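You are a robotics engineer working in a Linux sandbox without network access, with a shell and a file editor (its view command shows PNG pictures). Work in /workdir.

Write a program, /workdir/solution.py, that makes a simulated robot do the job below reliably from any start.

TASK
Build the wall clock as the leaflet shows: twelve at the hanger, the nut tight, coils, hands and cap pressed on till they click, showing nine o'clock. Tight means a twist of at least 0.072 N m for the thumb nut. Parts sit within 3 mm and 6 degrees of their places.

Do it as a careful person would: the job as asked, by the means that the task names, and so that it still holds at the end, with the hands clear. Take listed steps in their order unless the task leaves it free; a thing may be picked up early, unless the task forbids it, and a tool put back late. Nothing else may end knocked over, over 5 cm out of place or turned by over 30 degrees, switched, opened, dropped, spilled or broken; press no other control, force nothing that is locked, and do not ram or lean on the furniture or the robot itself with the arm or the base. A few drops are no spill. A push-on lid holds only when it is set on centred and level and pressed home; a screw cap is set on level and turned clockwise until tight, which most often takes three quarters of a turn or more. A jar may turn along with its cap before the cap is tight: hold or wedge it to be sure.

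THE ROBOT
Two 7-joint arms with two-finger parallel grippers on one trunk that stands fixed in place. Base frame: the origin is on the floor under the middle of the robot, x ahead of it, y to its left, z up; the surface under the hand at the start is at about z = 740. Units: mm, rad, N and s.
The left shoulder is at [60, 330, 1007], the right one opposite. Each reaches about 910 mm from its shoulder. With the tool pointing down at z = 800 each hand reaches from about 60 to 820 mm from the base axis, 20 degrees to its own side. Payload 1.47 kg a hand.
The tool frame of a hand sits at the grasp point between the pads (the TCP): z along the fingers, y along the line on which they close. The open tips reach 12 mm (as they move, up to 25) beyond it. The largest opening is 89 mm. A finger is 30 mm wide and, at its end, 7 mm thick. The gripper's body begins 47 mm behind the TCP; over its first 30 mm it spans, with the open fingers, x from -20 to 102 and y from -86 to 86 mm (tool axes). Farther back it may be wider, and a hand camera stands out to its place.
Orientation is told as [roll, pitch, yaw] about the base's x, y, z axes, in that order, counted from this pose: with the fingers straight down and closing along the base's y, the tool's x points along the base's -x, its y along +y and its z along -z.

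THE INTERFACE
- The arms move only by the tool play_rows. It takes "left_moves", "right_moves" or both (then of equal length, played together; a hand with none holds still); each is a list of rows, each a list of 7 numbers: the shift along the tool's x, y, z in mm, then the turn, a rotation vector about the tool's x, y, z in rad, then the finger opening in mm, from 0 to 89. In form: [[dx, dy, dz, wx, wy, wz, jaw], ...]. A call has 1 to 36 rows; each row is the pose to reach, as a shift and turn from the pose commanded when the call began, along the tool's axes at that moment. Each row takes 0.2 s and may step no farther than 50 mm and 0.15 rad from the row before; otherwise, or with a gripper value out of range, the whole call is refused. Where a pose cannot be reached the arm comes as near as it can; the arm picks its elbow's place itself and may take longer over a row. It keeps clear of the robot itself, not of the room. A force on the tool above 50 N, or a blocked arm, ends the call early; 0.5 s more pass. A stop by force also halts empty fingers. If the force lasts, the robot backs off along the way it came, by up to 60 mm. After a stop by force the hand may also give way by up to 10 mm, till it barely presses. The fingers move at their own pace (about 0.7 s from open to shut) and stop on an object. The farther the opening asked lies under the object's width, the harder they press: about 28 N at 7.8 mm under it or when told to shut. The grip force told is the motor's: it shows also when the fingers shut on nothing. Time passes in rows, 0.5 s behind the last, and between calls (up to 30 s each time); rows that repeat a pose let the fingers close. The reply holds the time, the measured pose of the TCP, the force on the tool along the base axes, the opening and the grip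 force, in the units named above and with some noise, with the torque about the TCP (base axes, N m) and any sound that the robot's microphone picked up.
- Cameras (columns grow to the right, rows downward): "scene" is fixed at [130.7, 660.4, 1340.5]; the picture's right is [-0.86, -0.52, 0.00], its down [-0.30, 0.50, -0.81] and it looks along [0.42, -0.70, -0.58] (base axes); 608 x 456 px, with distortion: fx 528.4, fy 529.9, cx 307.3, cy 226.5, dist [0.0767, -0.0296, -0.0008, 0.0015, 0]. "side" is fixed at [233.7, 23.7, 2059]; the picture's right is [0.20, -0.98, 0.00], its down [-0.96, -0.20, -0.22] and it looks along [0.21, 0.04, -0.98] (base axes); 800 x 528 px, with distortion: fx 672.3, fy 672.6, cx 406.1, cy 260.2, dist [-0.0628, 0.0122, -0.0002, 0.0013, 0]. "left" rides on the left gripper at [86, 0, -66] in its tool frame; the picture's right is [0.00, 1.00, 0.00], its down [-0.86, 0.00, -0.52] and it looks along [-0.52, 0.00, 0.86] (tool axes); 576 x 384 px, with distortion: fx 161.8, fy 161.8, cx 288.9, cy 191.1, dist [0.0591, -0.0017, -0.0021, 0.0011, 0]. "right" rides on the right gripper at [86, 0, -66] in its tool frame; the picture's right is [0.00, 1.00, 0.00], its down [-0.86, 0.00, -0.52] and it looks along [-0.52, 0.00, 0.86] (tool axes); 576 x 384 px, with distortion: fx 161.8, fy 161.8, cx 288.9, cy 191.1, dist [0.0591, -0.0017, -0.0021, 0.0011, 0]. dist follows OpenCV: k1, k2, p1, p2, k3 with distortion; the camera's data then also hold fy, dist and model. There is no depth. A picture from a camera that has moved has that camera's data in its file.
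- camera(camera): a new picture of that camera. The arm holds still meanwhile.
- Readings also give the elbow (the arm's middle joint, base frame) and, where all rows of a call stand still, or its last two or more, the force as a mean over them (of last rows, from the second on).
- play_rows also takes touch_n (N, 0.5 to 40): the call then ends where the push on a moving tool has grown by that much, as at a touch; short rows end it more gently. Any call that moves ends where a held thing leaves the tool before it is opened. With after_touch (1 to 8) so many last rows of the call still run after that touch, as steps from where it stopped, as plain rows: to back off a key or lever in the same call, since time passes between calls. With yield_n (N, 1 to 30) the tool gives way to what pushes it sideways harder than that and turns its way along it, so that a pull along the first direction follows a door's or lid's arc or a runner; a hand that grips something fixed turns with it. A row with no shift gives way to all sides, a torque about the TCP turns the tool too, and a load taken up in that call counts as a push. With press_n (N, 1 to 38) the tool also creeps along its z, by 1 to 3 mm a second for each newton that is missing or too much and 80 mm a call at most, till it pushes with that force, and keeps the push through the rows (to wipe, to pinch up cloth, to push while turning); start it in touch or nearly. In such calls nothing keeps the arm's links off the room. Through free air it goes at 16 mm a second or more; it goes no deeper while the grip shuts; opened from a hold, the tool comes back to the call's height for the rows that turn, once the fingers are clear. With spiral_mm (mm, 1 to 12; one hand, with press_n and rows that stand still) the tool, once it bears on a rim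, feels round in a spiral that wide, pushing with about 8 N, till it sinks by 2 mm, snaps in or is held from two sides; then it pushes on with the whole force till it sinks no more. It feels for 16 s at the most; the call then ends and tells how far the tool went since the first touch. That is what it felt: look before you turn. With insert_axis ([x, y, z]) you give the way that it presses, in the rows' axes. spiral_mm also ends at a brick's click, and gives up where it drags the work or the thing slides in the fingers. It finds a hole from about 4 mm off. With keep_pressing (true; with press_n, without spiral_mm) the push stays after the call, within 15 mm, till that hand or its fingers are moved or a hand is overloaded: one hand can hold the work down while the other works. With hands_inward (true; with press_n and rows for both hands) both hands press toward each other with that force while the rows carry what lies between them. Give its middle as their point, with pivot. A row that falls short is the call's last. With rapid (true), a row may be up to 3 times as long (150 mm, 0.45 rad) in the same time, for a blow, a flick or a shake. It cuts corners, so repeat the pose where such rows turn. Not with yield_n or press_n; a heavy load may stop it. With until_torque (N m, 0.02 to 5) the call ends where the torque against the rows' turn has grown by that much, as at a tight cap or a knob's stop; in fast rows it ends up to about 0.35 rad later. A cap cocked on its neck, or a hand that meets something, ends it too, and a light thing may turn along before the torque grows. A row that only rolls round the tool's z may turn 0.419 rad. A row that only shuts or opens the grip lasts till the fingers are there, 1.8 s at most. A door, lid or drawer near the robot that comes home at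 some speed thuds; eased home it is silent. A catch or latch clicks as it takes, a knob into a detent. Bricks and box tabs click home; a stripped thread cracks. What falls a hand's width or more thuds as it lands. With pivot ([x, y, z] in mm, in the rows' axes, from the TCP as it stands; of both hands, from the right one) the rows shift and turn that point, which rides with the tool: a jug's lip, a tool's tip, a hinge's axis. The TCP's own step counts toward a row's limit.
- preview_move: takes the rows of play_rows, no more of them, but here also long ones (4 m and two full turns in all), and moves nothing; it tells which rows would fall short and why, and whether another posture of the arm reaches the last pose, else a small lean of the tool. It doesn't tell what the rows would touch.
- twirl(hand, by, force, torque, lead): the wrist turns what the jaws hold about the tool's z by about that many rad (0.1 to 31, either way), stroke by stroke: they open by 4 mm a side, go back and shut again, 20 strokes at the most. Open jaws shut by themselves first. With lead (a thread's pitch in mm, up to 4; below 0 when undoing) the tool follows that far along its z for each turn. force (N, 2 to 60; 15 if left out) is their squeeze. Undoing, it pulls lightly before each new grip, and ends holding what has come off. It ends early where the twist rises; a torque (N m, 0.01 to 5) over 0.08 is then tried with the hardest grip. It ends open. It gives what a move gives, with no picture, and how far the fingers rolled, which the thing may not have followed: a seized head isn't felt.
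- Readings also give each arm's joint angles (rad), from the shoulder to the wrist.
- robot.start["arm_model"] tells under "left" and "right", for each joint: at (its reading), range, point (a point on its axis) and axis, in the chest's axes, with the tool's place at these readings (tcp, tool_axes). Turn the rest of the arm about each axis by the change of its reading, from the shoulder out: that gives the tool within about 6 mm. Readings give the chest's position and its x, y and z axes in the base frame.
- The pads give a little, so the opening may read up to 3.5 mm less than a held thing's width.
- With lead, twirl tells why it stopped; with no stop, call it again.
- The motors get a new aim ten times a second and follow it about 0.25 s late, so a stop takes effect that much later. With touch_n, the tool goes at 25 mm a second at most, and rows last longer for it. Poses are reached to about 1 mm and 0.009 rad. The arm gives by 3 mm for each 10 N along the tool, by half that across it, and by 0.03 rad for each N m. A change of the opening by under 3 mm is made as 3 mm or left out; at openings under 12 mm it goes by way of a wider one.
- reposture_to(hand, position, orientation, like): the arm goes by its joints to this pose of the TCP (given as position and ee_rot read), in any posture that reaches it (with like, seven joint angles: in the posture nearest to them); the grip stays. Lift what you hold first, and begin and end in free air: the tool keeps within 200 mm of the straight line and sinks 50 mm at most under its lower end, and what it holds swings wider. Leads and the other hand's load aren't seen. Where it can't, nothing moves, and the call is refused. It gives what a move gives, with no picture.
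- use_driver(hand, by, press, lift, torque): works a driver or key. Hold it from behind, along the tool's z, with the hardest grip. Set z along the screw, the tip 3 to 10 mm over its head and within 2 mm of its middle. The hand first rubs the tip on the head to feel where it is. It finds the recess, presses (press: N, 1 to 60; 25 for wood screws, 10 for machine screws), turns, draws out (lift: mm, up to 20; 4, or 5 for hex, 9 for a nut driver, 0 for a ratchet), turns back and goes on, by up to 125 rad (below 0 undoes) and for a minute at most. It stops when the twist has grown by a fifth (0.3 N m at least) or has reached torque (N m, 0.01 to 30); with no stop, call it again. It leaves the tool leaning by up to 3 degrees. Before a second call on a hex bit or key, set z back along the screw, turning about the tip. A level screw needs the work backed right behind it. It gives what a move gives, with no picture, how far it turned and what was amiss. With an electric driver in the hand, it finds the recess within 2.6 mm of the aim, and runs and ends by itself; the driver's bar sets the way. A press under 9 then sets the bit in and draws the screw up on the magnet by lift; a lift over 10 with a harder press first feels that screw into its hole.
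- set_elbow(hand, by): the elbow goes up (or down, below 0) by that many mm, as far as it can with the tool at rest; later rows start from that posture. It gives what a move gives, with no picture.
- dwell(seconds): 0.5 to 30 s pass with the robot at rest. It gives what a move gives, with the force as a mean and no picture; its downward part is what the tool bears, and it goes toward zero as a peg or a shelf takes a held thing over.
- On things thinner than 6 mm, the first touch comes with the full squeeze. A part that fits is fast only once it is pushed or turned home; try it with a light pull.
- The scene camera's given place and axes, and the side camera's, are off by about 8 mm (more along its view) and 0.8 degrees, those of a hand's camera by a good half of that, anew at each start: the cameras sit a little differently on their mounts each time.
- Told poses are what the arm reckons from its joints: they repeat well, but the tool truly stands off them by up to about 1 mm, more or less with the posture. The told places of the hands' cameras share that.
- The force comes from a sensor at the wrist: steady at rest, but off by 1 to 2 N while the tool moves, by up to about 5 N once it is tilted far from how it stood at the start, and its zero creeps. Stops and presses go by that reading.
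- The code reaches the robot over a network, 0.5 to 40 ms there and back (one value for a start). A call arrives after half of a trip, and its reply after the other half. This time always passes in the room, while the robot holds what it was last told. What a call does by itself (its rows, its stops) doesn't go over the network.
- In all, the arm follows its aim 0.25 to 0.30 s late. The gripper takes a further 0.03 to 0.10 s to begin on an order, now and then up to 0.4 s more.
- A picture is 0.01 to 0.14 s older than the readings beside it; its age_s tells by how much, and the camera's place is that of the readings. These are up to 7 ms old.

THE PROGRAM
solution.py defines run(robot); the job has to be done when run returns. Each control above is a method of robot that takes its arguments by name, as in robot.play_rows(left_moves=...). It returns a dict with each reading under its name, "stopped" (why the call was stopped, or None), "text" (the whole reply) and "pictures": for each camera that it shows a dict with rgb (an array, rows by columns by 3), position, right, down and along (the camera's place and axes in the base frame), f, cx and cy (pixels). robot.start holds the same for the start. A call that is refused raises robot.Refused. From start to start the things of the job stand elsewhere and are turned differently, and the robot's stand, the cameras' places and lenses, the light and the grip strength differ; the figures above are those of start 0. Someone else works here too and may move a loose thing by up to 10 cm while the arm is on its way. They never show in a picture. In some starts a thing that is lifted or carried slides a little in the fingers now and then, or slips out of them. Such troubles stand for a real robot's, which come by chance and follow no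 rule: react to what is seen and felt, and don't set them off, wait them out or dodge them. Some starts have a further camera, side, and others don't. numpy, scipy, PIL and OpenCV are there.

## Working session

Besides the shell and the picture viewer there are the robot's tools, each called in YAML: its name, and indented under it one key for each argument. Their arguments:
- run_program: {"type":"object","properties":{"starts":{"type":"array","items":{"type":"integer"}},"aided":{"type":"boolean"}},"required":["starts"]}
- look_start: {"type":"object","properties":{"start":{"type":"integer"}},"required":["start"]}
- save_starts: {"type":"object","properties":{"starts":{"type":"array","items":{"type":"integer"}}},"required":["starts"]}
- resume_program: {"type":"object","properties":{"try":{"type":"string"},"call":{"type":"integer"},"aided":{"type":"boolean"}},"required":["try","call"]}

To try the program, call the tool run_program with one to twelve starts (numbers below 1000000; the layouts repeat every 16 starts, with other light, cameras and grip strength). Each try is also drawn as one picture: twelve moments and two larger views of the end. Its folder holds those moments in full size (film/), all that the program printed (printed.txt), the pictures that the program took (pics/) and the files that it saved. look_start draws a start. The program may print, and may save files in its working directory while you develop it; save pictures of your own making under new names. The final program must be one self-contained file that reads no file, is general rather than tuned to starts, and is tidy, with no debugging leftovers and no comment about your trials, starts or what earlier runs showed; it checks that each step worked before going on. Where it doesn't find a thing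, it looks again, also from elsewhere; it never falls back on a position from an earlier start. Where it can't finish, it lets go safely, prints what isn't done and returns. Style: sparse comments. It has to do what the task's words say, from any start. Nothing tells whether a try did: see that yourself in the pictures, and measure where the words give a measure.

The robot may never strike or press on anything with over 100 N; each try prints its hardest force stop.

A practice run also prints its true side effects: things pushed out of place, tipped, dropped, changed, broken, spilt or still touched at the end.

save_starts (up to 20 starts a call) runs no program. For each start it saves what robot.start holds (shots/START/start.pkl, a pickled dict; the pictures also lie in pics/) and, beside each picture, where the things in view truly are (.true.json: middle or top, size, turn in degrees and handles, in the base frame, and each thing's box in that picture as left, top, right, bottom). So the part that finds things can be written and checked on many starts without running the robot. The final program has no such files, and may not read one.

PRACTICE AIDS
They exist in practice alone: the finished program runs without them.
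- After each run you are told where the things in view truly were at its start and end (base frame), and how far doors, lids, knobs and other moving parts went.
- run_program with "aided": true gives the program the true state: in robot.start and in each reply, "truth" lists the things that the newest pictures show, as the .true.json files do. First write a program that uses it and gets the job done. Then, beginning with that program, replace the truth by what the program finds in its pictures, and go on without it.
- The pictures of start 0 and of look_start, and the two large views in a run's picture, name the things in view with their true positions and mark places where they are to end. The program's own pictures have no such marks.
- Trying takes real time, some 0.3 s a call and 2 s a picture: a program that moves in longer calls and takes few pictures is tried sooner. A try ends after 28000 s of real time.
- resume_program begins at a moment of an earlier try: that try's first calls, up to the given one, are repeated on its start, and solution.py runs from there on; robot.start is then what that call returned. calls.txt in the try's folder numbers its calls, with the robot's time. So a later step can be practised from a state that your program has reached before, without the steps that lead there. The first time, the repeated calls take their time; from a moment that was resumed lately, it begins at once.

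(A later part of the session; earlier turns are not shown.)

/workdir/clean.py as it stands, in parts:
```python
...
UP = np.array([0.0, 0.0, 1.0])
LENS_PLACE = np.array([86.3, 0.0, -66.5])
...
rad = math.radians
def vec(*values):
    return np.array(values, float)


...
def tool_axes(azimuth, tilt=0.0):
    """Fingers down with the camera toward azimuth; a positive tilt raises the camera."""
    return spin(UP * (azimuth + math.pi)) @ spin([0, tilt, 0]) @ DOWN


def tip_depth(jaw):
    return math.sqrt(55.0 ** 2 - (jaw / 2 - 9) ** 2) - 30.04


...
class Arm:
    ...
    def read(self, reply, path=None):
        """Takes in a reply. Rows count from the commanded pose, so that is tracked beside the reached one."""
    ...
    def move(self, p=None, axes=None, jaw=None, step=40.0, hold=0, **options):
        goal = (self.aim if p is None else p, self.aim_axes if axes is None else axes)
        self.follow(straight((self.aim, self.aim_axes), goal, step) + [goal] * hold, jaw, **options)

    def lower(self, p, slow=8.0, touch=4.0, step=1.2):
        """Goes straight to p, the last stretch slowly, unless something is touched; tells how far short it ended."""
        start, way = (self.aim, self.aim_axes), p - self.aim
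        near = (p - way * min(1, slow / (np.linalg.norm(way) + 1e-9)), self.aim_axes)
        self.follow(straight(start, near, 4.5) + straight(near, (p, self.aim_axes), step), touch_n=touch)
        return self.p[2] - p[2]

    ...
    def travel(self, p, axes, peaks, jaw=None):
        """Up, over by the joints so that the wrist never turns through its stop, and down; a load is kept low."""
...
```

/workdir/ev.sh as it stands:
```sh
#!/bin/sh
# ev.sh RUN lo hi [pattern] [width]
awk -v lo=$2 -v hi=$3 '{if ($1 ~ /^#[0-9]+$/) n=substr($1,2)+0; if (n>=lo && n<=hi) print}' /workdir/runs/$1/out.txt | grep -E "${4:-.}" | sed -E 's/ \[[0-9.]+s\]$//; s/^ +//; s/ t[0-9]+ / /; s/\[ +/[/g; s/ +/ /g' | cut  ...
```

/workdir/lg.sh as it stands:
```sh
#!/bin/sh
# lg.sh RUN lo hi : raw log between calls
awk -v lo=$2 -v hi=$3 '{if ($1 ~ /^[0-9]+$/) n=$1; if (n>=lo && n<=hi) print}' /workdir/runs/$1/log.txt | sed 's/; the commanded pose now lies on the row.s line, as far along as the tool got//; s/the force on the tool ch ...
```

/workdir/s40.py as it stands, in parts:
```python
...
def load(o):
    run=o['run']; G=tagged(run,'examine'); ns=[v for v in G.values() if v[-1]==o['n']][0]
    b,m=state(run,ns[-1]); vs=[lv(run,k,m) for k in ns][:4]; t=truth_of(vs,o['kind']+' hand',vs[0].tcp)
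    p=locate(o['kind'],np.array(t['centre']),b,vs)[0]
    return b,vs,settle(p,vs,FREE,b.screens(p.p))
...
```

```bash
cd /workdir; for s in 30 31 32 33 35 36 37; do echo == $s; ./ev.sh 038_start$s 0 999 'TESTASKEW|on_post (hour|minute)|set_hand|Once more' 150 | awk '!/can.t get at/ || n++<1' | head -14; done
```

```text
== 30
Once more, as the coil has slid in the fingers
#418 TESTASKEW hour 8
#438 on_post hour p[607.1 141.3 789.8] yaw 96.0 tilt 0 sc 0.59 | err [-0.2 -0.3 0.3] T0 dyaw 0.0 off [-0.6 -0. 0.8]
Once more, as the hour hand slipped in the fingers
#458 on_post hour p[607.5 140.8 789.8] yaw 95.5 tilt 0 sc 0.59 | err [0.3 -0.7 0.3] T0 dyaw -0.5 off [-0.2 -0.5 0.8]
#471 set_hand fastened False
#479 on_post hour p[607.9 141. 791. ] yaw 92.5 tilt 0 sc 0.45 | err [0.4 -0.6 1.5] T5 dyaw -0.5 off [-0.6 -0.4 2. ]
#506 on_post hour p[607.2 141.1 790. ] yaw 88.8 tilt 0 sc 0.52 | err [-0.6 -0.4 0.5] T0 dyaw -0.2 off [-0.5 -0.3 1. ]
#554 TESTASKEW minute 14
#573 on_post minute p[607.2 141.1 797.8] yaw 12.4 tilt 0 sc 0.59 | err [-0.3 -0.6 0.3] T0 dyaw 0.4 off [-0.6 -0.3 1.3]
#583 set_hand fastened True
#589 on_post minute p[607.1 141.2 797.3] yaw -1.2 tilt 0 sc 0.52 | err [0.1 -0.2 0.8] T0 dyaw -0.2 off [-0.6 -0.4 0.8]
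== 31
#351 TESTASKEW hour -8
Once more, as the hour hand slipped in the fingers
Once more, as the hour hand has slid in the fingers
#458 on_post hour p[557. 141.9 789.4] yaw 89.9 tilt 0 sc 0.61 | err [-0. -0.6 -0.1] T0 dyaw -0.1 off [-0.1 0.3 0.4]
Once more, as the grip missed the minute hand
Once more, as the grip missed the minute hand
#908 TESTASKEW minute 8
#925 on_post minute p[558.1 141.5 797.4] yaw 9.4 tilt 0 sc 0.51 | err [-0.2 -0.2 -0.1] T0 dyaw -0.6 off [0.2 -0.2 0.9]
#935 set_hand fastened True
#941 on_post minute p[558.2 141.4 796.8] yaw -0.3 tilt 0 sc 0.54 | err [0.2 -0.7 0.3] T0 dyaw -0.3 off [0.4 -0.3 0.3]
== 32
#384 TESTASKEW hour -14
#401 on_post hour p[556.1 90.7 789. ] yaw 75.3 tilt 0 sc 0.52 | err [0.3 -0.2 -0.5] T0 dyaw 0.3 off [-0.7 -0.4 0. ]
#412 set_hand fastened True
#418 on_post hour p[555.4 90.8 789. ] yaw 88.6 tilt 0 sc 0.47 | err [-0.3 0.3 0.5] T0 dyaw -1.4 off [-0.5 0.5 0. ]
#463 TESTASKEW minute 8
#482 on_post minute p[555.5 90.4 797. ] yaw 7.7 tilt 0 sc 0.52 | err [0.3 0.1 -0.5] T0 dyaw -0.3 off [-0.5 -0.1 0.5]
#493 set_hand fastened True
#499 on_post minute p[555.4 90.8 796.5] yaw -0.9 tilt 0 sc 0.51 | err [0.4 0.5 0. ] T0 dyaw 0.1 off [-0.7 -0.5 0. ]
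== 33
Once more, as the nut slides over the thread, so it is upside down
#387 TESTASKEW hour -25
#402 on_post hour p[559.3 140.9 789.4] yaw 63.5 tilt 0 sc 0.57 | err [-0.1 -0.9 -0.1] T0 dyaw 0.5 off [0.7 0.8 0.4]
Once more, as the hour hand slipped in the fingers
#418 on_post hour p[558.6 140.2 789.2] yaw 63.6 tilt 0 sc 0.56 | err [-0.8 -0.6 -0.3] T0 dyaw 0.6 off [-0. 0.1 0.2]
#430 set_hand fastened True
#436 on_post hour p[557.7 138.7 789.3] yaw 83.6 tilt 0 sc 0.64 | err [-0.9 -0.9 -0.2] T0 dyaw -0.4 off [0. 0.5 0.3]
#447 set_hand fastened True
#453 on_post hour p[557.6 138.7 789. ] yaw 90.7 tilt 0 sc 0.60 | err [-0.6 -0.8 0.5] T0 dyaw -0.3 off [-0.1 0.5 0. ]
#503 TESTASKEW minute 8
#518 on_post minute p[557.3 138.8 797.3] yaw 8.5 tilt 0 sc 0.58 | err [0.1 -0.2 -0.2] T0 dyaw -0.5 off [-0.2 0.5 0.8]
#529 set_hand fastened True
#535 on_post minute p[557.5 139.2 796.7] yaw 0.9 tilt 0 sc 0.55 | err [-0.5 -0.5 0.2] T0 dyaw -0.1 off [0. 0.8 0.2]
== 35
#417 TESTASKEW hour -25
#435 on_post hour p[656.5 139.8 789.3] yaw 64.2 tilt 0 sc 0.67 | err [-0.1 -0.9 -0.2] T0 dyaw 0.2 off [-0.2 -0.1 0.3]
#447 set_hand fastened True
#453 on_post hour p[655.9 139.2 789.6] yaw 81.1 tilt 0 sc 0.57 | err [-0.1 -0.5 0.1] T0 dyaw 0.1 off [-0.7 -0.6 0.6]
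#464 set_hand fastened True
#470 on_post hour p[655.9 139.5 789. ] yaw 90.3 tilt 0 sc 0.56 | err [-0.2 -0. 0.5] T0 dyaw 0.3 off [-0.6 -0.4 0. ]
#514 TESTASKEW minute -8
#529 on_post minute p[655.7 139.6 797.4] yaw -7.5 tilt 0 sc 0.56 | err [-0.5 -0. -0.1] T0 dyaw -0.5 off [-0.5 -0.4 0.9]
#539 set_hand fastened True
#545 on_post minute p[656. 139.7 797. ] yaw 0.5 tilt 0 sc 0.55 | err [0. -0.2 0.5] T0 dyaw -0.5 off [-0.2 -0.3 0.5]
== 36
#347 TESTASKEW hour -14
#362 on_post hour p[557.8 141.7 789.4] yaw 74.1 tilt 0 sc 0.55 | err [0.2 0.7 -0.1] T0 dyaw 0.1 off [-0.6 0.5 0.4]
#374 set_hand fastened True
#380 on_post hour p[557.9 142.3 789. ] yaw 89.2 tilt 0 sc 0.50 | err [0.1 -0.2 0.5] T0 dyaw -0.8 off [-0.4 0.3 0. ]
#430 TESTASKEW minute -5.5
#451 on_post minute p[557.2 142.3 797.4] yaw -5.0 tilt 0 sc 0.52 | err [0.1 0.5 -0.1] T0 dyaw 0.0 off [-0.9 0.4 0.9]
== 37
Once more, as the movement slipped in the fingers
#403 TESTASKEW hour 8
#418 on_post hour p[608.3 142.3 789.7] yaw 95.7 tilt 0 sc 0.61 | err [0.1 -0.3 0.2] T0 dyaw -0.3 off [-0.1 0.2 0.7]
#430 set_hand fastened True
#436 on_post hour p[607.9 142.1 789. ] yaw 88.6 tilt 0 sc 0.57 | err [0.2 -0.4 0.5] T0 dyaw -0.4 off [-0.3 -0.1 0. ]
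#484 TESTASKEW minute -14
#501 on_post minute p[607.9 142. 797.6] yaw -15.3 tilt 0 sc 0.50 | err [0.2 -0.2 0.1] T0 dyaw -0.3 off [-0.1 -0.3 1.1]
Once more, as the minute hand slipped in the fingers
#522 on_post minute p[607.3 138.5 797.4] yaw -12.8 tilt 0 sc 0.52 | err [-0.2 0.1 -0.1] T0 dyaw 0.2 off [0.3 -0.7 0.9]
Once more, as the fingers can't get at the minute hand
#529 on_post minute p[607.5 138.3 797.5] yaw -12.9 tilt 0 sc 0.52 | err [-0. -0.1 0. ] T0 dyaw 0.1 off [0.4 0.1 1. ]
#536 on_post minute p[607.3 138.4 797.6] yaw -13.0 tilt 0 sc 0.52 | err [-0.2 -0.1 0.1] T0 dyaw -0.0 off [0.1 -0.6 1.1]
#543 on_post minute p[607.3 138.5 797.6] yaw -13.1 tilt 0 sc 0.51 | err [-0.2 -0. 0.1] T0 dyaw -0.1 off [0.1 -0.4 1.1]
#550 on_post minute p[607.4 138.3 797.6] yaw -13.0 tilt 0 sc 0.53 | err [-0.1 -0.2 0.1] T0 dyaw 0.0 off [0.2 -0.5 1.1]
```

```bash
cd /workdir; ./ev.sh 038_start34 280 402 'TESTASKEW|on_post|set_hand|Once more|sight_post|screw|press|lower|held_as' 190
```

```text
#280 held_as_seen expected [557.2 30.5 793.4] seen coil p[557.2 30.5 793.6] yaw -89.6 tilt 0 sc 0.00 | err [0.2 1.5 -0.2] T1
#282 lower short 2.72 foot [556.9 31.6 781.2] F [0.8 0.8 1.2]
#285 press 22.0 fastened True foot [556.5 31.3 778.4] F [2.8 -0.3 1.9]
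#295 sight_post pin p[556.4 31. 776. ] yaw 0.0 tilt 0 sc 0.00 clock face p[556.3 91. 776. ] yaw 0.1 tilt 0 sc 0.31 | err [1.3 1. 0.4] T0 dyaw 0.1
#295 on_post coil p[556.6 30.9 780.8] yaw -1.3 tilt 0 sc 0.39 | err [0.6 0.9 1. ] T0 off [0.2 -0. 0.8]
#301 sight_post shaft p[557.2 91.1 760. ] yaw 0.0 tilt 0 sc 0.00 clock face p[557.2 91.1 776. ] yaw 0.1 tilt 0 sc 0.35 | err [2.2 1.1 0.4] T0 dyaw 0.1
#316 held_as_seen expected [557.1 91.2 815.8] seen nut p[557.1 91.2 816.8] yaw -30.0 tilt 0 sc 0.00 | err [0.1 0.2 0.8] T0
#318 lower short 6.95 foot [557.3 90.8 785.4] F [0.3 0.1 0.7]
#332 screw_down fastened True
#340 sight_post shaft p[556.2 91.1 760. ] yaw 0.0 tilt 0 sc 0.00 clock face p[556.2 91.1 776. ] yaw 0.0 tilt 0 sc 0.24 | err [-0.8 0.1 -3.6] T2 dyaw -1.0
#340 on_post nut p[556.3 91.9 783.5] yaw 0.0 tilt 0 sc 0.56 | err [0.3 0.9 0.5] T2 off [0.2 0.8 3.5]
#348 sight_post shaft p[556.2 91.1 760. ] yaw 0.0 tilt 0 sc 0.00 clock face p[556.2 91.1 776. ] yaw -0.0 tilt 0 sc 0.25 | err [-0.8 0.1 -3.6] T2 dyaw -1.0
#367 lower short 0.57 foot [565.5 -66.1 752.2] F [-0.4 -0.3 0.7]
#386 TESTASKEW hour -8
#389 held_as_seen expected [555.8 92.4 816.1] seen hour p[555.8 92.4 816.7] yaw 88.8 tilt 0 sc 0.00 | err [0. -0.1 0.2] T1 dyaw -0.2
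#391 lower short 10.97 foot [555.9 91.6 798.5] F [0.9 0.2 0.4]
#393 lower short 5.87 foot [556. 91.6 793.4] F [0.1 -0.1 1.1]
#395 lower short 5.87 foot [555.7 91.9 793.4] F [0.7 -0.1 1.2]
#397 lower short 5.87 foot [555.9 91.7 793.4] F [0.6 -0.1 1. ]
#399 lower short 6.07 foot [555.8 91.9 793.6] F [0.7 -0.2 1.2]
Once more, as the hour hand doesn't go on
```

```bash
cd /workdir; ./lg.sh 038_start34 316 336 420; python3 - <<'E'
import pickle,glob
for n in (301,316,336,340):
    import os
    f=f'/workdir/runs/038_start34/c{n:03d}.pkl'
    if os.path.exists(f):
        r=pickle.load(open(f,'rb')); print(n,[(t['name'],t['centre'],t['yaw'],t['tilt']) for t in r['truth'] if t['name'] in('clock case','pink clock face','clock movement','thumb nut','green work board')])
E
```

```text
316 camera left ('hover', 'nut', 314)
   >>>   refcheck face [-0.1  0.2  0. ] 0.34
   >>>   fit1 nut shift [0.  0.  0.2] tool [ 0.  -0.1 -0.2] sc 0.65
   >>> held_as_seen expected [557.1  91.2 815.8] seen nut p[557.1  91.2 816.8] yaw -30.0 tilt 0 sc 0.00 | err [0.1 0.2 0.8] T0 [0.0s]
317 left=(1, [0.06, 0.1, 0.95, 0.0, 0.0, -0.0, 0.0]) -> 724.3 [557.3, 91.1, 841.1] [0.0, 0.0, 2.616] [0.4, 0.0, 0.1] [0.01, 0.07, 0.02] 21.6 27.5 []
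   >>> hover [557.3  90.6 805.2] [0.2s]
318 left=(33, [0.04, 0.07, 37.83, 0.0, 0.0, 0.0, 0.0]) touch_n=3.0 -> 730.6 [557.4, 90.7, 810.6] [0.0, 0.0, 2.616] [0.3, 0.1, 0.7] [0.02, 0.04, 0.03] 21.6 27.9 ["stopped in row 29 (left hand): TOUCH"]
   >>> lower short 6.95 foot [557.3  90.8 785.4] F [0.3 0.1 0.7] [0.0s]
   >>> ease_in off [0.1 0.1 5.4] [0.0s]
319 twirl hand=left by=9.6 force=20.0 torque=0.1 lead=0.8 -> 759.6 [556.7, 91.2, 809.5] [0.012, 0.0, -0.702] [0.2, -0.1, 0.2] [0.01, 0.06, 0.03] 33.7 0.1 ['fingers rolled: 9.599', 'strokes: 4']
320 left=(3, [0.0, 0.0, 0.0, 0.0, 0.0, 0.0, 33.0]) -> 760.7 [556.7, 91.2, 809.5] [0.012, 0.0, -0.702] [0.2, -0.1, 0.3] [0.02, 0.07, 0.02] 33.7 0.1 []
321 left=(20, [-0.78, -0.08, 2.86, 0.0, -0.02, 2.69, 33.0]) -> 762.4 [558.0, 92.1, 808.9] [0.012, -0.002, -1.117] [0.6, 0.2, 0.1] [-0.03, 0.12, 0.03] 33.7 0.1 ['left hand out of reach, approached as far as the arm can: row 4 (row 4: joint 7 at its end (1 is at the shoulder); short by 0.0 mm and 0.122 rad)']
322 left=(19, [-1.04, -1.3, 2.53, 0.01, -0.01, 2.55, 33.0]) -> 763.2 [557.5, 91.8, 809.0] [0.012, 0.0, -1.117] [0.4, 0.0, 0.4] [0.01, 0.08, 0.03] 33.7 0.1 ['left hand out of reach, approached as far as the arm can: row 1 (row 1: joint 7 at its end (1 is at the shoulder); short by 0.0 mm and 0.14 rad)']
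323 twirl hand=left by=9.6 force=20.0 torque=0.1 lead=0.8 -> 809.0 [557.4, 91.6, 806.7] [-0.012, 0.0, 1.843] [0.3, -0.1, 0.2] [0.02, 0.07, 0.02] 32.8 0.1 ['fingers rolled: 9.599', 'strokes: 5']
324 left=(3, [0.0, 0.0, 0.0, 0.0, 0.0, 0.0, 33.0]) -> 810.1 [557.5, 91.6, 806.7] [-0.012, 0.0, 1.843] [0.3, 0.1, 0.1] [-0.01, 0.07, 0.02] 32.8 0.0 []
325 left=(6, [0.94, 0.35, 0.34, -0.01, -0.0, -0.77, 33.0]) -> 811.9 [557.2, 90.3, 806.4] [-0.007, 0.0, 2.618] [0.5, 0.0, 0.0] [0.01, 0.11, 0.02] 32.8 0.1 []
326 twirl hand=left by=9.6 force=20.0 torque=0.1 lead=0.8 -> 841.8 [557.4, 92.6, 805.3] [0.0, 0.0, -0.707] [0.4, 0.3, 0.2] [-0.04, 0.08, 0.03] 32.5 0.1 ['fingers rolled: 9.599', 'strokes: 4']
327 left=(3, [0.0, 0.0, 0.0, 0.0, 0.0, 0.0, 33.0]) -> 843.0 [557.4, 92.6, 805.3] [0.0, 0.0, -0.707] [0.4, 0.1, 0.3] [-0.01, 0.08, 0.03] 32.5 0.1 []
328 left=(20, [-1.12, -1.43, -0.96, -0.0, 0.0, 2.69, 33.0]) -> 844.4 [557.8, 92.9, 804.9] [-0.007, -0.002, -1.106] [0.3, -0.2, 0.1] [0.04, 0.07, 0.04] 32.0 0.0 ['left hand out of reach, approached as far as the arm can: row 4 (row 4: joint 7 at its end (1 is at the shoulder); short by 0.0 mm and 0.14 rad)']
329 left=(19, [-1.84, -1.47, -1.44, -0.0, 0.01, 2.56, 33.0]) -> 845.2 [557.5, 92.7, 804.9] [-0.005, 0.0, -1.106] [0.4, -0.1, 0.3] [0.02, 0.08, 0.04] 32.5 0.0 ['left hand out of reach, approached as far as the arm can: row 1 (row 1: joint 7 at its end (1 is at the shoulder); short by 0.0 mm and 0.14 rad)']
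330 twirl hand=left by=9.6 force=20.0 torque=0.1 lead=0.8 -> 890.2 [557.1, 92.4, 805.3] [-0.003, -0.001, 0.747] [0.5, 0.1, 0.2] [-0.01, 0.1, 0.02] 32.8 0.0 ['fingers rolled: 8.482', 'strokes: 5', 'stopped: the twist at the wrist rose to the torque asked for']
331 left=(3, [0.0, 0.0, 0.0, 0.0, 0.0, 0.0, 33.0]) -> 891.4 [557.1, 92.4, 805.3] [-0.003, -0.001, 0.747] [0.3, 0.1, 0.1] [0.0, 0.06, 0.02] 32.8 0.1 []
332 left=(4, [-0.04, -0.13, -45.0, 0.0, 0.0, 0.0, 33.0]) -> 892.8 [556.4, 92.7, 850.5] [-0.003, -0.001, 0.747] [0.3, 0.0, 0.4] [0.0, 0.08, 0.03] 32.8 0.1 []
   >>> screw_down fastened True [0.1s]
333 left=(1, [0.0, 0.0, 0.0, 0.0, 0.0, 0.0, 33.0]) -> 893.6 [556.2, 92.3, 850.5] [-0.003, -0.001, 0.747] [0.2, -0.3, 0.1] [0.05, 0.06, 0.03] 32.8 0.0 []
334 reposture_to hand=left position=[556.75, 92.55, 900.4] orientation=[-0.0, -0.0, 0.75] -> 895.6 [557.2, 92.9, 900.9] [-0.003, 0.002, 0.743] [0.2, 0.2, 0.2] [-0.02, 0.04, 0.01] 32.8 0.1 []
335 left=(9, [-27.17, -5.35, 56.05, 0.03, -0.43, 0.15, 89.0]) -> 898.4 [580.0, 106.8, 844.7] [0.0, -0.437, 0.599] [0.3, 0.2, -0.1] [-0.01, 0.07, 0.01] 88.7 0.1 []
336 camera left ('sight_post', '', 332)
301 [('clock movement', [548.0, 90.0, 784.0], -90.0, 0), ('pink clock face', [555.0, 90.0, 782.0], -90.0, 0), ('thumb nut', [543.0, -155.0, 756.0], -90.0, 0), ('clock case', [569.0, 90.0, 769.0], -90.0, 0), ('green work board', [593.0, 90.0, 757.0], -90.0, 0)]
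316 [('clock movement', [548.0, 90.0, 784.0], -90.0, 0), ('pink clock face', [555.0, 90.0, 782.0], -90.0, 0), ('thumb nut', [557.0, 91.0, 820.0], -75.0, 0), ('clock case', [569.0, 90.0, 769.0], -90.0, 0), ('green work board', [593.0, 90.0, 757.0], -90.0, 0)]
336 [('clock movement', [548.0, 91.0, 787.0], -89.0, 2), ('pink clock face', [557.0, 91.0, 786.0], -89.0, 2), ('thumb nut', [556.0, 91.0, 787.0], -89.0, 2), ('clock case', [570.0, 92.0, 773.0], -89.0, 2), ('green work board', [593.0, 90.0, 757.0], -90.0, 0)]
340 [('clock movement', [548.0, 91.0, 787.0], -89.0, 2), ('pink clock face', [557.0, 91.0, 786.0], -89.0, 2), ('thumb nut', [556.0, 91.0, 787.0], -89.0, 2), ('clock case', [570.0, 92.0, 773.0], -89.0, 2), ('green work board', [593.0, 90.0, 757.0], -90.0, 0)]
```

View /workdir/runs/038_start34/film.png

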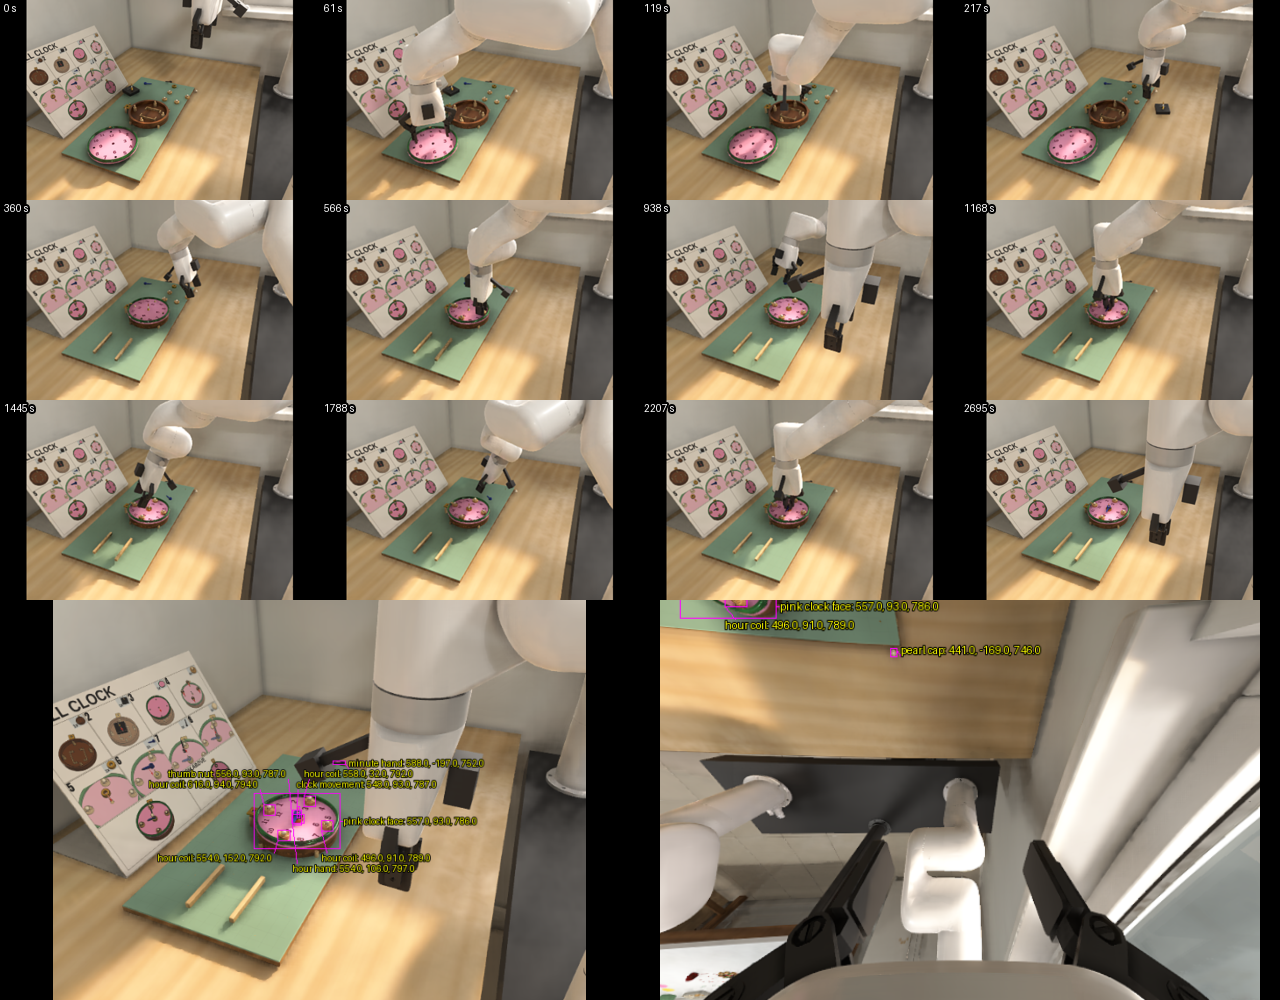

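```bash
cd /workdir; cat s18.py | head -20; ls runs/038_start34/c3[0-9][0-9].pkl | tr '\n' ' ' | sed 's/runs.038_start34.//g'; python3 s18.py 038_start34 299,301,336,338,340,346
```

```text
exec(open('/workdir/t3.py').read())
run=sys.argv[1]; ns=list(map(int,sys.argv[2].split(',')))
ims=[]
for n in ns:
    im=lv(run,n).rgb.copy().astype(np.uint8); cv2.putText(im,str(n),(3,14),0,0.5,(255,255,0),1); ims.append(im)
montage(ims,int(sys.argv[3]) if len(sys.argv)>3 else 2)
c301.pkl c303.pkl c305.pkl c307.pkl c309.pkl c311.pkl c316.pkl c336.pkl c338.pkl c340.pkl c344.pkl c346.pkl c348.pkl c352.pkl c354.pkl c356.pkl c358.pkl c362.pkl c373.pkl c375.pkl c379.pkl c381.pkl c383.pkl c389.pkl 
```

View /workdir/v/a.png

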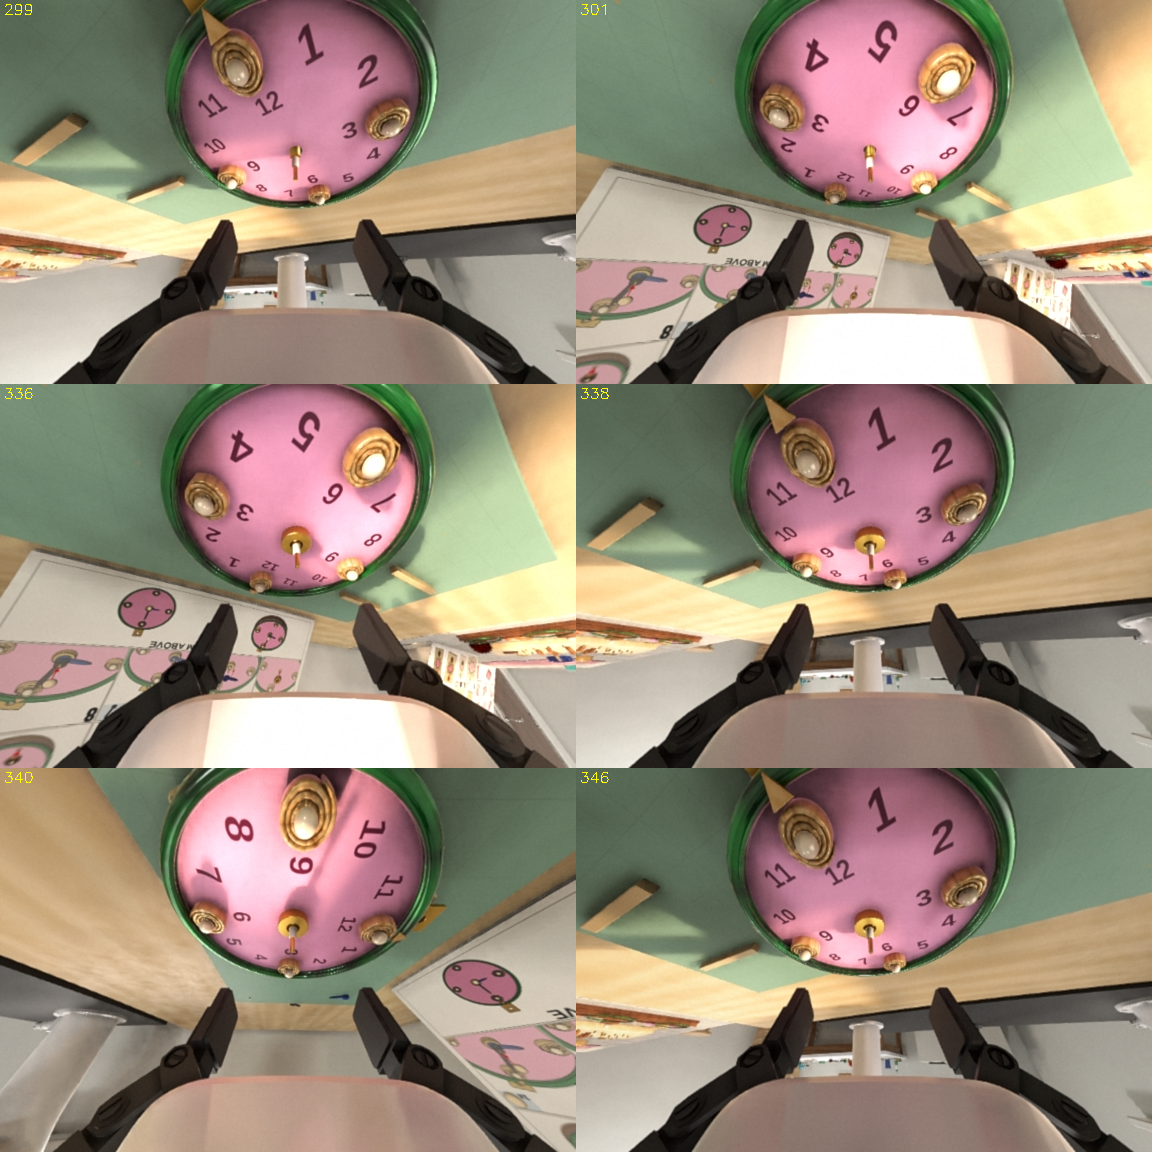

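```bash
cd /workdir; cat > x5.py <<'E'


def run(robot):
    arm = Arm(robot, 'left'); peaks = np.array([[556, 91, 812.]])
    def truth(tag):
        r = robot.camera(camera='left')
        print(tag, [(t['name'][:10], t['centre'], t['yaw'], t['tilt']) for t in r['truth'] if t['name'] in ('clock case', 'pink clock face')], arm.force, arm.width, arm.p.round(1))
    for eye, az, tilt in ((vec(650, 230, 865), 90, 25), (vec(520, 250, 865), 120, 25), (vec(650, -40, 865), -90, 25)):
        axes = tool_axes(rad(az), rad(tilt))
        try:
            arm.travel(eye - axes @ LENS_PLACE, axes, peaks, 89); truth('look')
        except Trouble as t: print(t)
    axes = tool_axes(0)
    p = vec(556 + 30, 91 + 30, 780 + tip_depth(4))
    arm.travel(p + 45 * UP, axes, peaks, 4)
    print(arm.lower(p, 25)); truth('touch')
    for f in (5, 10, 20):
        arm.move(hold=5, press_n=f); truth('press %d' % f)
    arm.move(arm.aim + 50 * UP, step=10); truth('up')
E
cat clean.py x5.py devlog.py > solution.py
```

```text
(no output)
```

resume_program:
  try: "038_start34"
  call: 335
  aided: true

```text
start 34: the program ran to its end; ended at 946 s after 24 calls; force stops 0; side effects: none; picture: runs/039_start34/film.png
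truly, at the start (base frame, mm): clock movement middle [707.0, -38.0, 776.0], turned 69.0 degrees; pink clock face middle [593.0, 285.0, 768.0], turned -140.0 degrees; hour coil middle [488.0, -35.0, 760.0], turned -90.0 degrees; hour coil middle [458.0, -90.0, 760.0], turned 149.0 degrees; hour coil middle [543.0, -35.0, 760.0], turned -90.0 degrees; hour coil middle [543.0, -95.0, 760.0], turned -90.0 degrees; thumb nut middle [543.0, -155.0, 756.0], turned -90.0 degrees; hour hand middle [669.0, -134.0, 755.0], turned 19.0 degrees; minute hand middle [587.0, -193.0, 754.0], turned -15.0 degrees; pearl cap middle [441.0, -169.0, 746.0], turned 109.0 degrees; clock case middle [571.0, 90.0, 769.0], turned -90.0 degrees; green work board middle [593.0, 90.0, 757.0], turned -90.0 degrees
truly, at the end (base frame, mm): clock movement middle [548.0, 91.0, 785.0], turned -90.0 degrees; pink clock face middle [557.0, 91.0, 782.0], turned -90.0 degrees; hour coil middle [497.0, 91.0, 788.0], turned 135.0 degrees; hour coil middle [617.0, 91.0, 788.0], turned -159.0 degrees; hour coil middle [557.0, 31.0, 788.0], turned -158.0 degrees; hour coil middle [557.0, 151.0, 788.0], turned 45.0 degrees; thumb nut middle [556.0, 91.0, 784.0], turned -89.0 degrees; hour hand middle [669.0, -134.0, 755.0], turned 19.0 degrees; minute hand middle [587.0, -194.0, 754.0], turned -16.0 degrees; pearl cap middle [441.0, -169.0, 746.0], turned 109.0 degrees; clock case middle [570.0, 91.0, 769.0], turned -90.0 degrees; green work board middle [593.0, 90.0, 757.0], turned -90.0 degrees; clock leaflet middle [867.0, 98.0, 873.0], turned -92.0 degrees
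look [('pink clock', [557.0, 89.0, 782.0], -90.0, 0), ('clock case', [570.0, 90.0, 769.0], -90.0, 0)] [2.9 4.6 6.6] 88.7 [651.6 182.  770.1]
look [('pink clock', [558.0, 90.0, 782.0], -90.0, 0), ('clock case', [570.0, 90.0, 769.0], -90.0, 0)] [-0.3  1.5  3.8] 88.7 [545.2 207.5 769.9]
the left arm stopped short
0.6872732120566525
touch [('pink clock', [557.0, 91.0, 782.0], -90.0, 0), ('clock case', [570.0, 91.0, 769.0], -90.0, 0)] [0.1 0.3 2.5] 3.2 [586.6 120.7 805.2]
press 5 [('pink clock', [557.0, 91.0, 782.0], -90.0, 0), ('clock case', [570.0, 91.0, 769.0], -90.0, 0)] [ 0.5 -1.2  3.8] 2.4 [587.1 120.5 805.1]
press 10 [('pink clock', [557.0, 91.0, 782.0], -90.0, 0), ('clock case', [570.0, 91.0, 769.0], -90.0, 0)] [-1.8  1.7 10.3] 0.0 [587.3 120.8 804.7]
press 20 [('pink clock', [558.0, 91.0, 782.0], -90.0, 0), ('clock case', [570.0, 91.0, 769.0], -90.0, 0)] [-6.5  2.2 19.2] 0.0 [587.7 120.7 804.6]
up [('pink clock', [557.0, 91.0, 782.0], -90.0, 0), ('clock case', [570.0, 91.0, 769.0], -90.0, 0)] [ 0.1 -0.1  0.1] 3.2 [586.3 120.6 843.6]
```

```bash
cd /workdir; python3 - <<'E'
s=open('x5.py').read()
a=s.index('    for eye'); b=s.index('    axes = tool_axes(0)')
s=s[:a]+"    truth('start')\n"+s[b:]
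s=s.replace("556 + 30, 91 + 30","556 + 26, 91 + 26").replace('(5, 10, 20)','(5, 8, 12, 20)')
open('x5.py','w').write(s)
E
cat clean.py x5.py devlog.py > solution.py
```

```text
(no output)
```

resume_program:
  try: "038_start34"
  call: 335
  aided: true

```text
start 34: the program ran to its end; ended at 918 s after 14 calls; force stops 0; side effects: none; picture: runs/040_start34/film.png
truly, at the start (base frame, mm): clock movement middle [707.0, -38.0, 776.0], turned 69.0 degrees; pink clock face middle [593.0, 285.0, 768.0], turned -140.0 degrees; hour coil middle [488.0, -35.0, 760.0], turned -90.0 degrees; hour coil middle [458.0, -90.0, 760.0], turned 149.0 degrees; hour coil middle [543.0, -35.0, 760.0], turned -90.0 degrees; hour coil middle [543.0, -95.0, 760.0], turned -90.0 degrees; thumb nut middle [543.0, -155.0, 756.0], turned -90.0 degrees; hour hand middle [669.0, -134.0, 755.0], turned 19.0 degrees; minute hand middle [587.0, -193.0, 754.0], turned -15.0 degrees; pearl cap middle [441.0, -169.0, 746.0], turned 109.0 degrees; clock case middle [571.0, 90.0, 769.0], turned -90.0 degrees; green work board middle [593.0, 90.0, 757.0], turned -90.0 degrees
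truly, at the end (base frame, mm): clock movement middle [549.0, 92.0, 787.0], turned -89.0 degrees; pink clock face middle [558.0, 91.0, 786.0], turned -89.0 degrees; hour coil middle [497.0, 90.0, 789.0], turned 136.0 degrees; hour coil middle [617.0, 92.0, 794.0], turned -158.0 degrees; hour coil middle [558.0, 31.0, 791.0], turned -157.0 degrees; hour coil middle [556.0, 151.0, 792.0], turned 46.0 degrees; thumb nut middle [557.0, 92.0, 787.0], turned -88.0 degrees; hour hand middle [669.0, -134.0, 755.0], turned 19.0 degrees; minute hand middle [587.0, -194.0, 754.0], turned -16.0 degrees; pearl cap middle [441.0, -169.0, 746.0], turned 109.0 degrees; clock case middle [571.0, 92.0, 773.0], turned -89.0 degrees; green work board middle [593.0, 90.0, 757.0], turned -90.0 degrees; clock leaflet middle [867.0, 98.0, 873.0], turned -92.0 degrees
start [('pink clock', [557.0, 91.0, 786.0], -89.0, 2), ('clock case', [570.0, 92.0, 773.0], -89.0, 2)] [ 0.3  0.2 -0.1] 88.7 [580.1 106.8 844.9]
5.7872732120565615
touch [('pink clock', [557.0, 91.0, 786.0], -89.0, 2), ('clock case', [570.0, 92.0, 773.0], -89.0, 2)] [0.1 0.1 0.8] 3.2 [582.5 116.8 810.3]
press 5 [('pink clock', [557.0, 91.0, 786.0], -89.0, 2), ('clock case', [570.0, 92.0, 773.0], -89.0, 2)] [1.1 0.  3.2] 3.2 [583.  116.9 810. ]
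press 8 [('pink clock', [558.0, 92.0, 786.0], -89.0, 2), ('clock case', [570.0, 92.0, 773.0], -89.0, 2)] [-0.6 -0.5  7.6] 0.0 [583.1 115.8 809.5]
press 12 [('pink clock', [558.0, 92.0, 786.0], -89.0, 3), ('clock case', [570.0, 92.0, 773.0], -89.0, 3)] [-3.8  0.1 11.7] 0.0 [583.3 116.  809.4]
press 20 [('pink clock', [558.0, 92.0, 786.0], -89.0, 3), ('clock case', [571.0, 92.0, 773.0], -89.0, 3)] [-6.9  1.8 19.7] 0.0 [583.5 115.9 809.2]
up [('pink clock', [558.0, 91.0, 786.0], -89.0, 2), ('clock case', [571.0, 92.0, 773.0], -89.0, 2)] [ 0.3 -0.2 -0.2] 3.2 [582.6 117.2 847. ]
```

```bash
cd /workdir; cat > x5.py <<'E'


def run(robot):
    r = robot.camera(camera='left')
    print([(t['name'][:10], t['centre'], t['yaw'], t['tilt']) for t in r['truth'] if t['name'] in ('clock case', 'pink clock face', 'thumb nut', 'clock movement')])
E
cat clean.py x5.py devlog.py > solution.py
python3 - <<'E'
import re,glob
for f in sorted(glob.glob('/workdir/runs/03[58]*/log.txt')):
    prev=None; out=[]
    for l in open(f):
        m=re.match(r'(\d+) (\S+).*?-> \S+ \[(.*?)\]',l)
        if not m: continue
        p=[float(x) for x in m[3].split(',')]
        if m[2]=='twirl':
            r=re.search(r'rolled: ([\d.]+)',l)
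            out.append('(%.1f %.1f %.1f|%.1f)'%(p[0]-prev[0],p[1]-prev[1],p[2]-prev[2],float(r[1])))
        prev=p
    print(f[14:25],' '.join(out))
E
```

```text
035_start22 (0.3 -0.4 -1.1|9.6) (1.2 0.8 -1.1|9.6) (0.9 -0.6 -0.1|9.6) (-0.2 0.5 -0.6|8.2)
035_start23 (-0.7 0.7 -0.6|9.6) (0.1 -0.4 -2.3|9.6) (-0.3 0.3 -0.3|9.6) (-0.1 1.1 -1.0|8.2)
035_start24 (0.1 -0.1 -1.0|9.6) (-0.2 0.2 -2.0|9.6) (-0.7 -1.3 -1.2|9.6) (-0.6 0.9 -1.6|8.2)
035_start25 (-1.7 0.8 -2.0|9.6) (0.0 -0.5 -0.8|9.6) (-0.6 0.3 -0.5|9.6) (-0.8 -0.3 -0.8|8.7)
035_start26 (-1.3 0.8 -0.5|9.6) (0.8 0.5 -1.5|9.6) (-0.2 0.2 -0.9|9.6) (0.5 0.6 -1.1|8.2)
035_start27 (-0.5 0.7 -0.4|9.6) (-0.8 1.4 -0.4|9.6) (0.1 1.3 -0.2|9.6) (0.8 2.1 -0.8|8.6)
035_start28 (0.0 0.9 -1.2|9.6) (-0.5 -0.7 -1.6|9.6) (-0.1 1.4 -1.7|9.6) (-0.6 0.7 -1.6|8.6)
035_start29 (0.3 -0.4 -0.5|9.6) (0.4 -0.5 -2.4|9.6) (0.8 -0.1 0.0|9.6) (0.7 0.7 -0.8|8.7)
038_start30 (0.0 0.2 -0.9|9.6) (0.9 -0.3 -1.3|9.6) (0.8 0.2 -0.6|9.6) (-0.2 0.0 0.3|8.2)
038_start31 (-0.2 -0.1 -0.9|9.6) (0.5 0.5 -2.3|9.6) (0.7 1.5 -1.3|9.6) (-0.9 -1.0 -1.6|8.2)
038_start32 (0.2 0.5 -1.0|9.6) (-0.1 -0.8 -2.4|9.6) (0.0 0.5 -0.8|9.6) (0.1 -0.7 -1.8|8.2)
038_start33 (-1.3 1.8 0.0|9.6) (0.4 -3.2 -1.4|9.6) (-0.2 -1.6 -1.2|9.6) (0.2 -1.0 -1.0|8.2)
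038_start34 (-0.7 0.5 -1.1|9.6) (-0.1 -0.2 -2.3|9.6) (0.2 2.3 -1.1|9.6) (-0.4 -0.3 0.4|8.5)
038_start35 (-0.6 0.4 -1.6|9.6) (-0.6 0.5 -0.2|9.6) (0.3 0.5 -0.1|9.6) (1.5 0.3 -0.6|8.5)
038_start36 (-0.4 1.4 -1.3|9.6) (-0.2 1.3 -2.2|9.6) (-0.5 1.2 -1.3|9.6) (0.2 -0.1 -0.7|8.2)
038_start37 (-1.0 0.4 -1.1|9.6) (0.9 -0.2 -2.6|9.6) (1.9 1.1 -1.5|9.6) (-0.7 0.4 0.1|8.2)
```

resume_program:
  try: "038_start34"
  call: 329
  aided: true

```text
start 34: the program ran to its end; ended at 845 s after 1 calls; force stops 0; side effects: ck dial is still touched; picture: runs/041_start34/film.png
truly, at the start (base frame, mm): clock movement middle [707.0, -38.0, 776.0], turned 69.0 degrees; pink clock face middle [593.0, 285.0, 768.0], turned -140.0 degrees; hour coil middle [488.0, -35.0, 760.0], turned -90.0 degrees; hour coil middle [458.0, -90.0, 760.0], turned 149.0 degrees; hour coil middle [543.0, -35.0, 760.0], turned -90.0 degrees; hour coil middle [543.0, -95.0, 760.0], turned -90.0 degrees; thumb nut middle [543.0, -155.0, 756.0], turned -90.0 degrees; hour hand middle [669.0, -134.0, 755.0], turned 19.0 degrees; minute hand middle [587.0, -193.0, 754.0], turned -15.0 degrees; pearl cap middle [441.0, -169.0, 746.0], turned 109.0 degrees; clock case middle [571.0, 90.0, 769.0], turned -90.0 degrees; green work board middle [593.0, 90.0, 757.0], turned -90.0 degrees
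truly, at the end (base frame, mm): clock movement middle [548.0, 90.0, 784.0], turned -90.0 degrees; pink clock face middle [557.0, 91.0, 782.0], turned -90.0 degrees; hour coil middle [496.0, 91.0, 788.0], turned 135.0 degrees; hour coil middle [616.0, 90.0, 788.0], turned -159.0 degrees; hour coil middle [556.0, 30.0, 788.0], turned -158.0 degrees; hour coil middle [556.0, 150.0, 788.0], turned 45.0 degrees; thumb nut middle [556.0, 90.0, 785.0], turned 56.0 degrees; hour hand middle [669.0, -134.0, 755.0], turned 19.0 degrees; minute hand middle [587.0, -194.0, 754.0], turned -16.0 degrees; pearl cap middle [441.0, -169.0, 746.0], turned 109.0 degrees; clock case middle [569.0, 90.0, 769.0], turned -90.0 degrees; green work board middle [593.0, 90.0, 757.0], turned -90.0 degrees; clock leaflet middle [867.0, 98.0, 873.0], turned -92.0 degrees
[('clock move', [548.0, 90.0, 784.0], -90.0, 0), ('pink clock', [557.0, 91.0, 782.0], -90.0, 0), ('thumb nut', [556.0, 90.0, 785.0], 56.0, 0), ('clock case', [569.0, 90.0, 769.0], -90.0, 0)]
```

```bash
cd /workdir; cat x4.py; sed -n 80,120p dev2.py; grep -h 'on_post nut' runs/0[23]*/out.txt | sed -E 's/.*off \[ *(\S+) +(\S+) +(\S+) *\].*/\3/' | sort -n | tr '\n' ' '; ./lg.sh 038_start37 503 514 230; ./lg.sh 038_start33 404 409 230
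```

```text
def run(robot):
    arm = Arm(robot, 'left'); peaks = np.zeros((0, 3))
    def truth():
        r = robot.camera(camera='left')
        return [t for t in r['truth'] if 'minute' in t['name']][0]
    for up, slope, side in [(u, 0, 5.5) for u in (2.0, 2.7, 3.3, 3.9, 4.5, 5.0)]:
        t = truth(); print(t['centre'], t['yaw'], t['tilt'])
        if abs(t['tilt'] - 90) > 20: break
        x = heading(rad(t['yaw'])); z = np.cross(x, UP) * -1 * SIGN
        hub = vec(*t['centre']) - 19.8 * x; hub[2] = 746.0
        way = -z
        line = np.linspace(hub - 21 * way + side * x + up * UP, hub - 5 * way + side * x + (up + 16 * slope) * UP, 17) + tip_depth(4) * UP
        axes = tool_axes(bearing(way))
        arm.travel(line[0] + 14 * UP, axes, peaks, 4)
        down, ups = (np.outer(h, UP) for h in ((10, 7, 5, 3.5, 2, 1, 0), (0, 1, 2, 4, 8, 16, 30)))
        arm.play([(p, axes) for p in (*(line[0] + down), *line, *(line[-1] + ups))], touch_n=14.0)
        print('variant', up, slope, side, line[0].round(1))
    t = truth(); print(t['centre'], t['yaw'], t['tilt'])
SIGN = 1
        if file is None and not str(a[0]).startswith('  #'): builtins.print('#%d' % robot.n, *a)
    _g['print'] = tee
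    try: _run0(robot)
    except Exception: print(_tb.format_exc())
    _say('END')
_init0 = Job.__init__
def _init(s, r): _init0(s, r); _G['job'] = s
Job.__init__ = _init
_has0 = held_as_seen
def held_as_seen(body, view):
    b = _G['job'].bench; ref = b.face if b.face_on else b.case
    chk = _fit0(ref.copy(), [view], (3, 2, 1.2, 0.8), SHIFTS[:2], [body])
    _say('  refcheck', ref.kind, (chk.p - ref.p).round(1), '%.2f' % chk.score)
    return _has0(body, view)
-1.4 -1.3 -1.2 -1.2 -1.2 -1.2 -1.2 -1.2 -1.1 -1.1 -1.1 -1. -1. -0.6 -0.6 -0.5 -0.2 -0.1 -0.1 -0.1 -0. 0. 0. 0. 0. 0.1 0.1 0.1 0.1 0.2 0.2 0.2 0.3 0.3 0.3 0.3 0.4 0.4 0.4 0.4 0.5 0.5 0.6 0.6 0.7 1.2 1.4 3.5 4.5 503 reposture_to hand=left position=[613.37, 114.6, 895.0] orientation=[0.0, -0.44, -1.38] -> 1272.8 [613.0, 114.2, 895.6] [-0.002, -0.434, -1.379] [-0.6, -0.1, 0.2] [0.05, -0.06, 0.04] 88.8 0.0 []
504 left=(21, [37.18, 18.77, 35.31, 0.44, 0.28, 1.99, 16.5]) -> 1278.2 [627.8, 136.9, 847.4] [0.0, 0.004, 2.877] [-0.6, 0.0, 0.1] [0.0, -0.09, 0.0] 16.5 0.1 []
505 camera left ('seize', 'minute', 501)
   >>>   fit1 minute shift [0.5 0.1 0. ] tool [ 0.5 -0.3  0. ] sc 0.63
506 left=(11, [0.05, 0.05, 24.01, 0.0, 0.0, 0.0, 16.5]) touch_n=4.0 -> 1281.1 [628.4, 136.7, 823.5] [0.0, 0.004, 2.877] [-0.4, 0.1, 0.1] [-0.02, -0.07, 0.01] 16.5 0.1 []
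507 left=(3, [0.0, 0.0, 0.0, 0.0, 0.0, 0.0, 0.0]) -> 1282.5 [628.4, 136.7, 823.6] [0.0, 0.004, 2.877] [-0.5, -0.2, 0.1] [-0.01, -0.09, 0.01] 5.5 22.7 []
   >>> seize left width 5.5 [0.1s]
508 left=(6, [0.14, -1.53, -0.23, 0.0, 0.0, -0.06, 0.0]) -> 1284.2 [628.8, 137.6, 823.8] [0.0, 0.004, 2.931] [-0.5, 0.0, 0.3] [0.04, -0.13, -0.1] 5.5 22.8 []
509 left=(6, [-0.06, -1.35, 0.03, 0.0, 0.0, -0.06, 0.0]) -> 1286.0 [629.2, 138.4, 823.4] [0.002, 0.003, 2.995] [-0.7, -2.0, 0.2] [0.02, -0.07, -0.22] 5.5 22.8 []
510 left=(6, [-0.1, -1.42, -0.03, 0.0, 0.0, -0.06, 0.0]) -> 1287.8 [629.1, 139.8, 823.5] [0.005, 0.005, 3.053] [-0.6, -3.1, 0.3] [0.02, -0.1, -0.36] 5.5 22.8 []
511 left=(6, [-0.05, -1.41, -0.02, 0.0, -0.0, -0.06, 0.0]) -> 1289.5 [629.3, 140.0, 823.7] [0.002, 0.005, 3.107] [1.1, -4.5, 0.1] [-0.02, -0.17, -0.48] 5.5 23.0 []
512 left=(6, [-0.07, -1.58, 0.02, 0.0, -0.0, -0.06, 0.0]) -> 1291.3 [629.2, 140.3, 824.2] [0.002, 0.007, -3.118] [0.7, -4.5, 0.3] [-0.08, -0.13, -0.61] 6.0 22.7 []
513 left=(6, [-0.06, -4.11, 0.59, 0.0, -0.0, -0.08, 0.0]) -> 1293.0 [629.1, 147.7, 822.9] [-0.002, 0.002, -3.016] [-0.1, 0.3, 0.1] [0.03, -0.1, 0.0] 0.0 19.8 ['stopped in row 6 (left hand): the held thing left the tool; the comman
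514 left=(3, [0.0, 0.0, 0.0, 0.0, 0.0, 0.0, 0.0]) -> 1294.2 [629.0, 147.8, 822.8] [-0.002, 0.002, -3.016] [-0.5, 0.0, 0.0] [0.03, -0.07, 0.0] 0.0 20.0 []
404 left=(11, [-4.75, 5.43, 5.08, -0.03, -0.11, -0.77, 16.6]) -> 1064.5 [568.9, 159.4, 838.7] [0.0, 0.002, -2.03] [-0.8, 0.2, 0.6] [-0.04, -0.12, 0.01] 16.8 0.0 []
405 camera left ('seize', 'hour', 402)
   >>>   fit1 hour shift [0.2 0.3 0. ] tool [0.4 0.  0. ] sc 0.66
406 left=(11, [0.02, -0.06, 23.92, 0.0, 0.0, 0.0, 16.6]) touch_n=4.0 -> 1067.4 [568.2, 160.1, 815.2] [-0.002, 0.002, -2.03] [-1.1, 0.6, 0.6] [-0.09, -0.17, 0.01] 16.8 0.1 []
407 left=(3, [0.0, 0.0, 0.0, 0.0, 0.0, 0.0, 0.0]) -> 1069.0 [568.2, 160.1, 815.2] [-0.002, 0.004, -2.03] [-0.9, 0.5, 0.6] [-0.06, -0.17, 0.0] 5.5 26.0 []
   >>> seize left width 5.5 [0.1s]
408 left=(6, [0.09, -1.81, -0.06, 0.0, 0.0, -0.06, 0.0]) -> 1070.8 [566.6, 159.7, 815.2] [0.002, 0.002, -1.974] [-0.1, -1.8, 0.5] [-0.12, -0.21, -0.12] 5.5 25.8 []
409 left=(6, [0.15, -1.29, 0.0, 0.0, 0.0, -0.06, 0.0]) -> 1072.5 [566.6, 162.7, 817.0] [-0.002, 0.004, -1.906] [-1.2, 1.2, 4.2] [-0.05, -0.21, 0.0] 0.0 22.1 []
```

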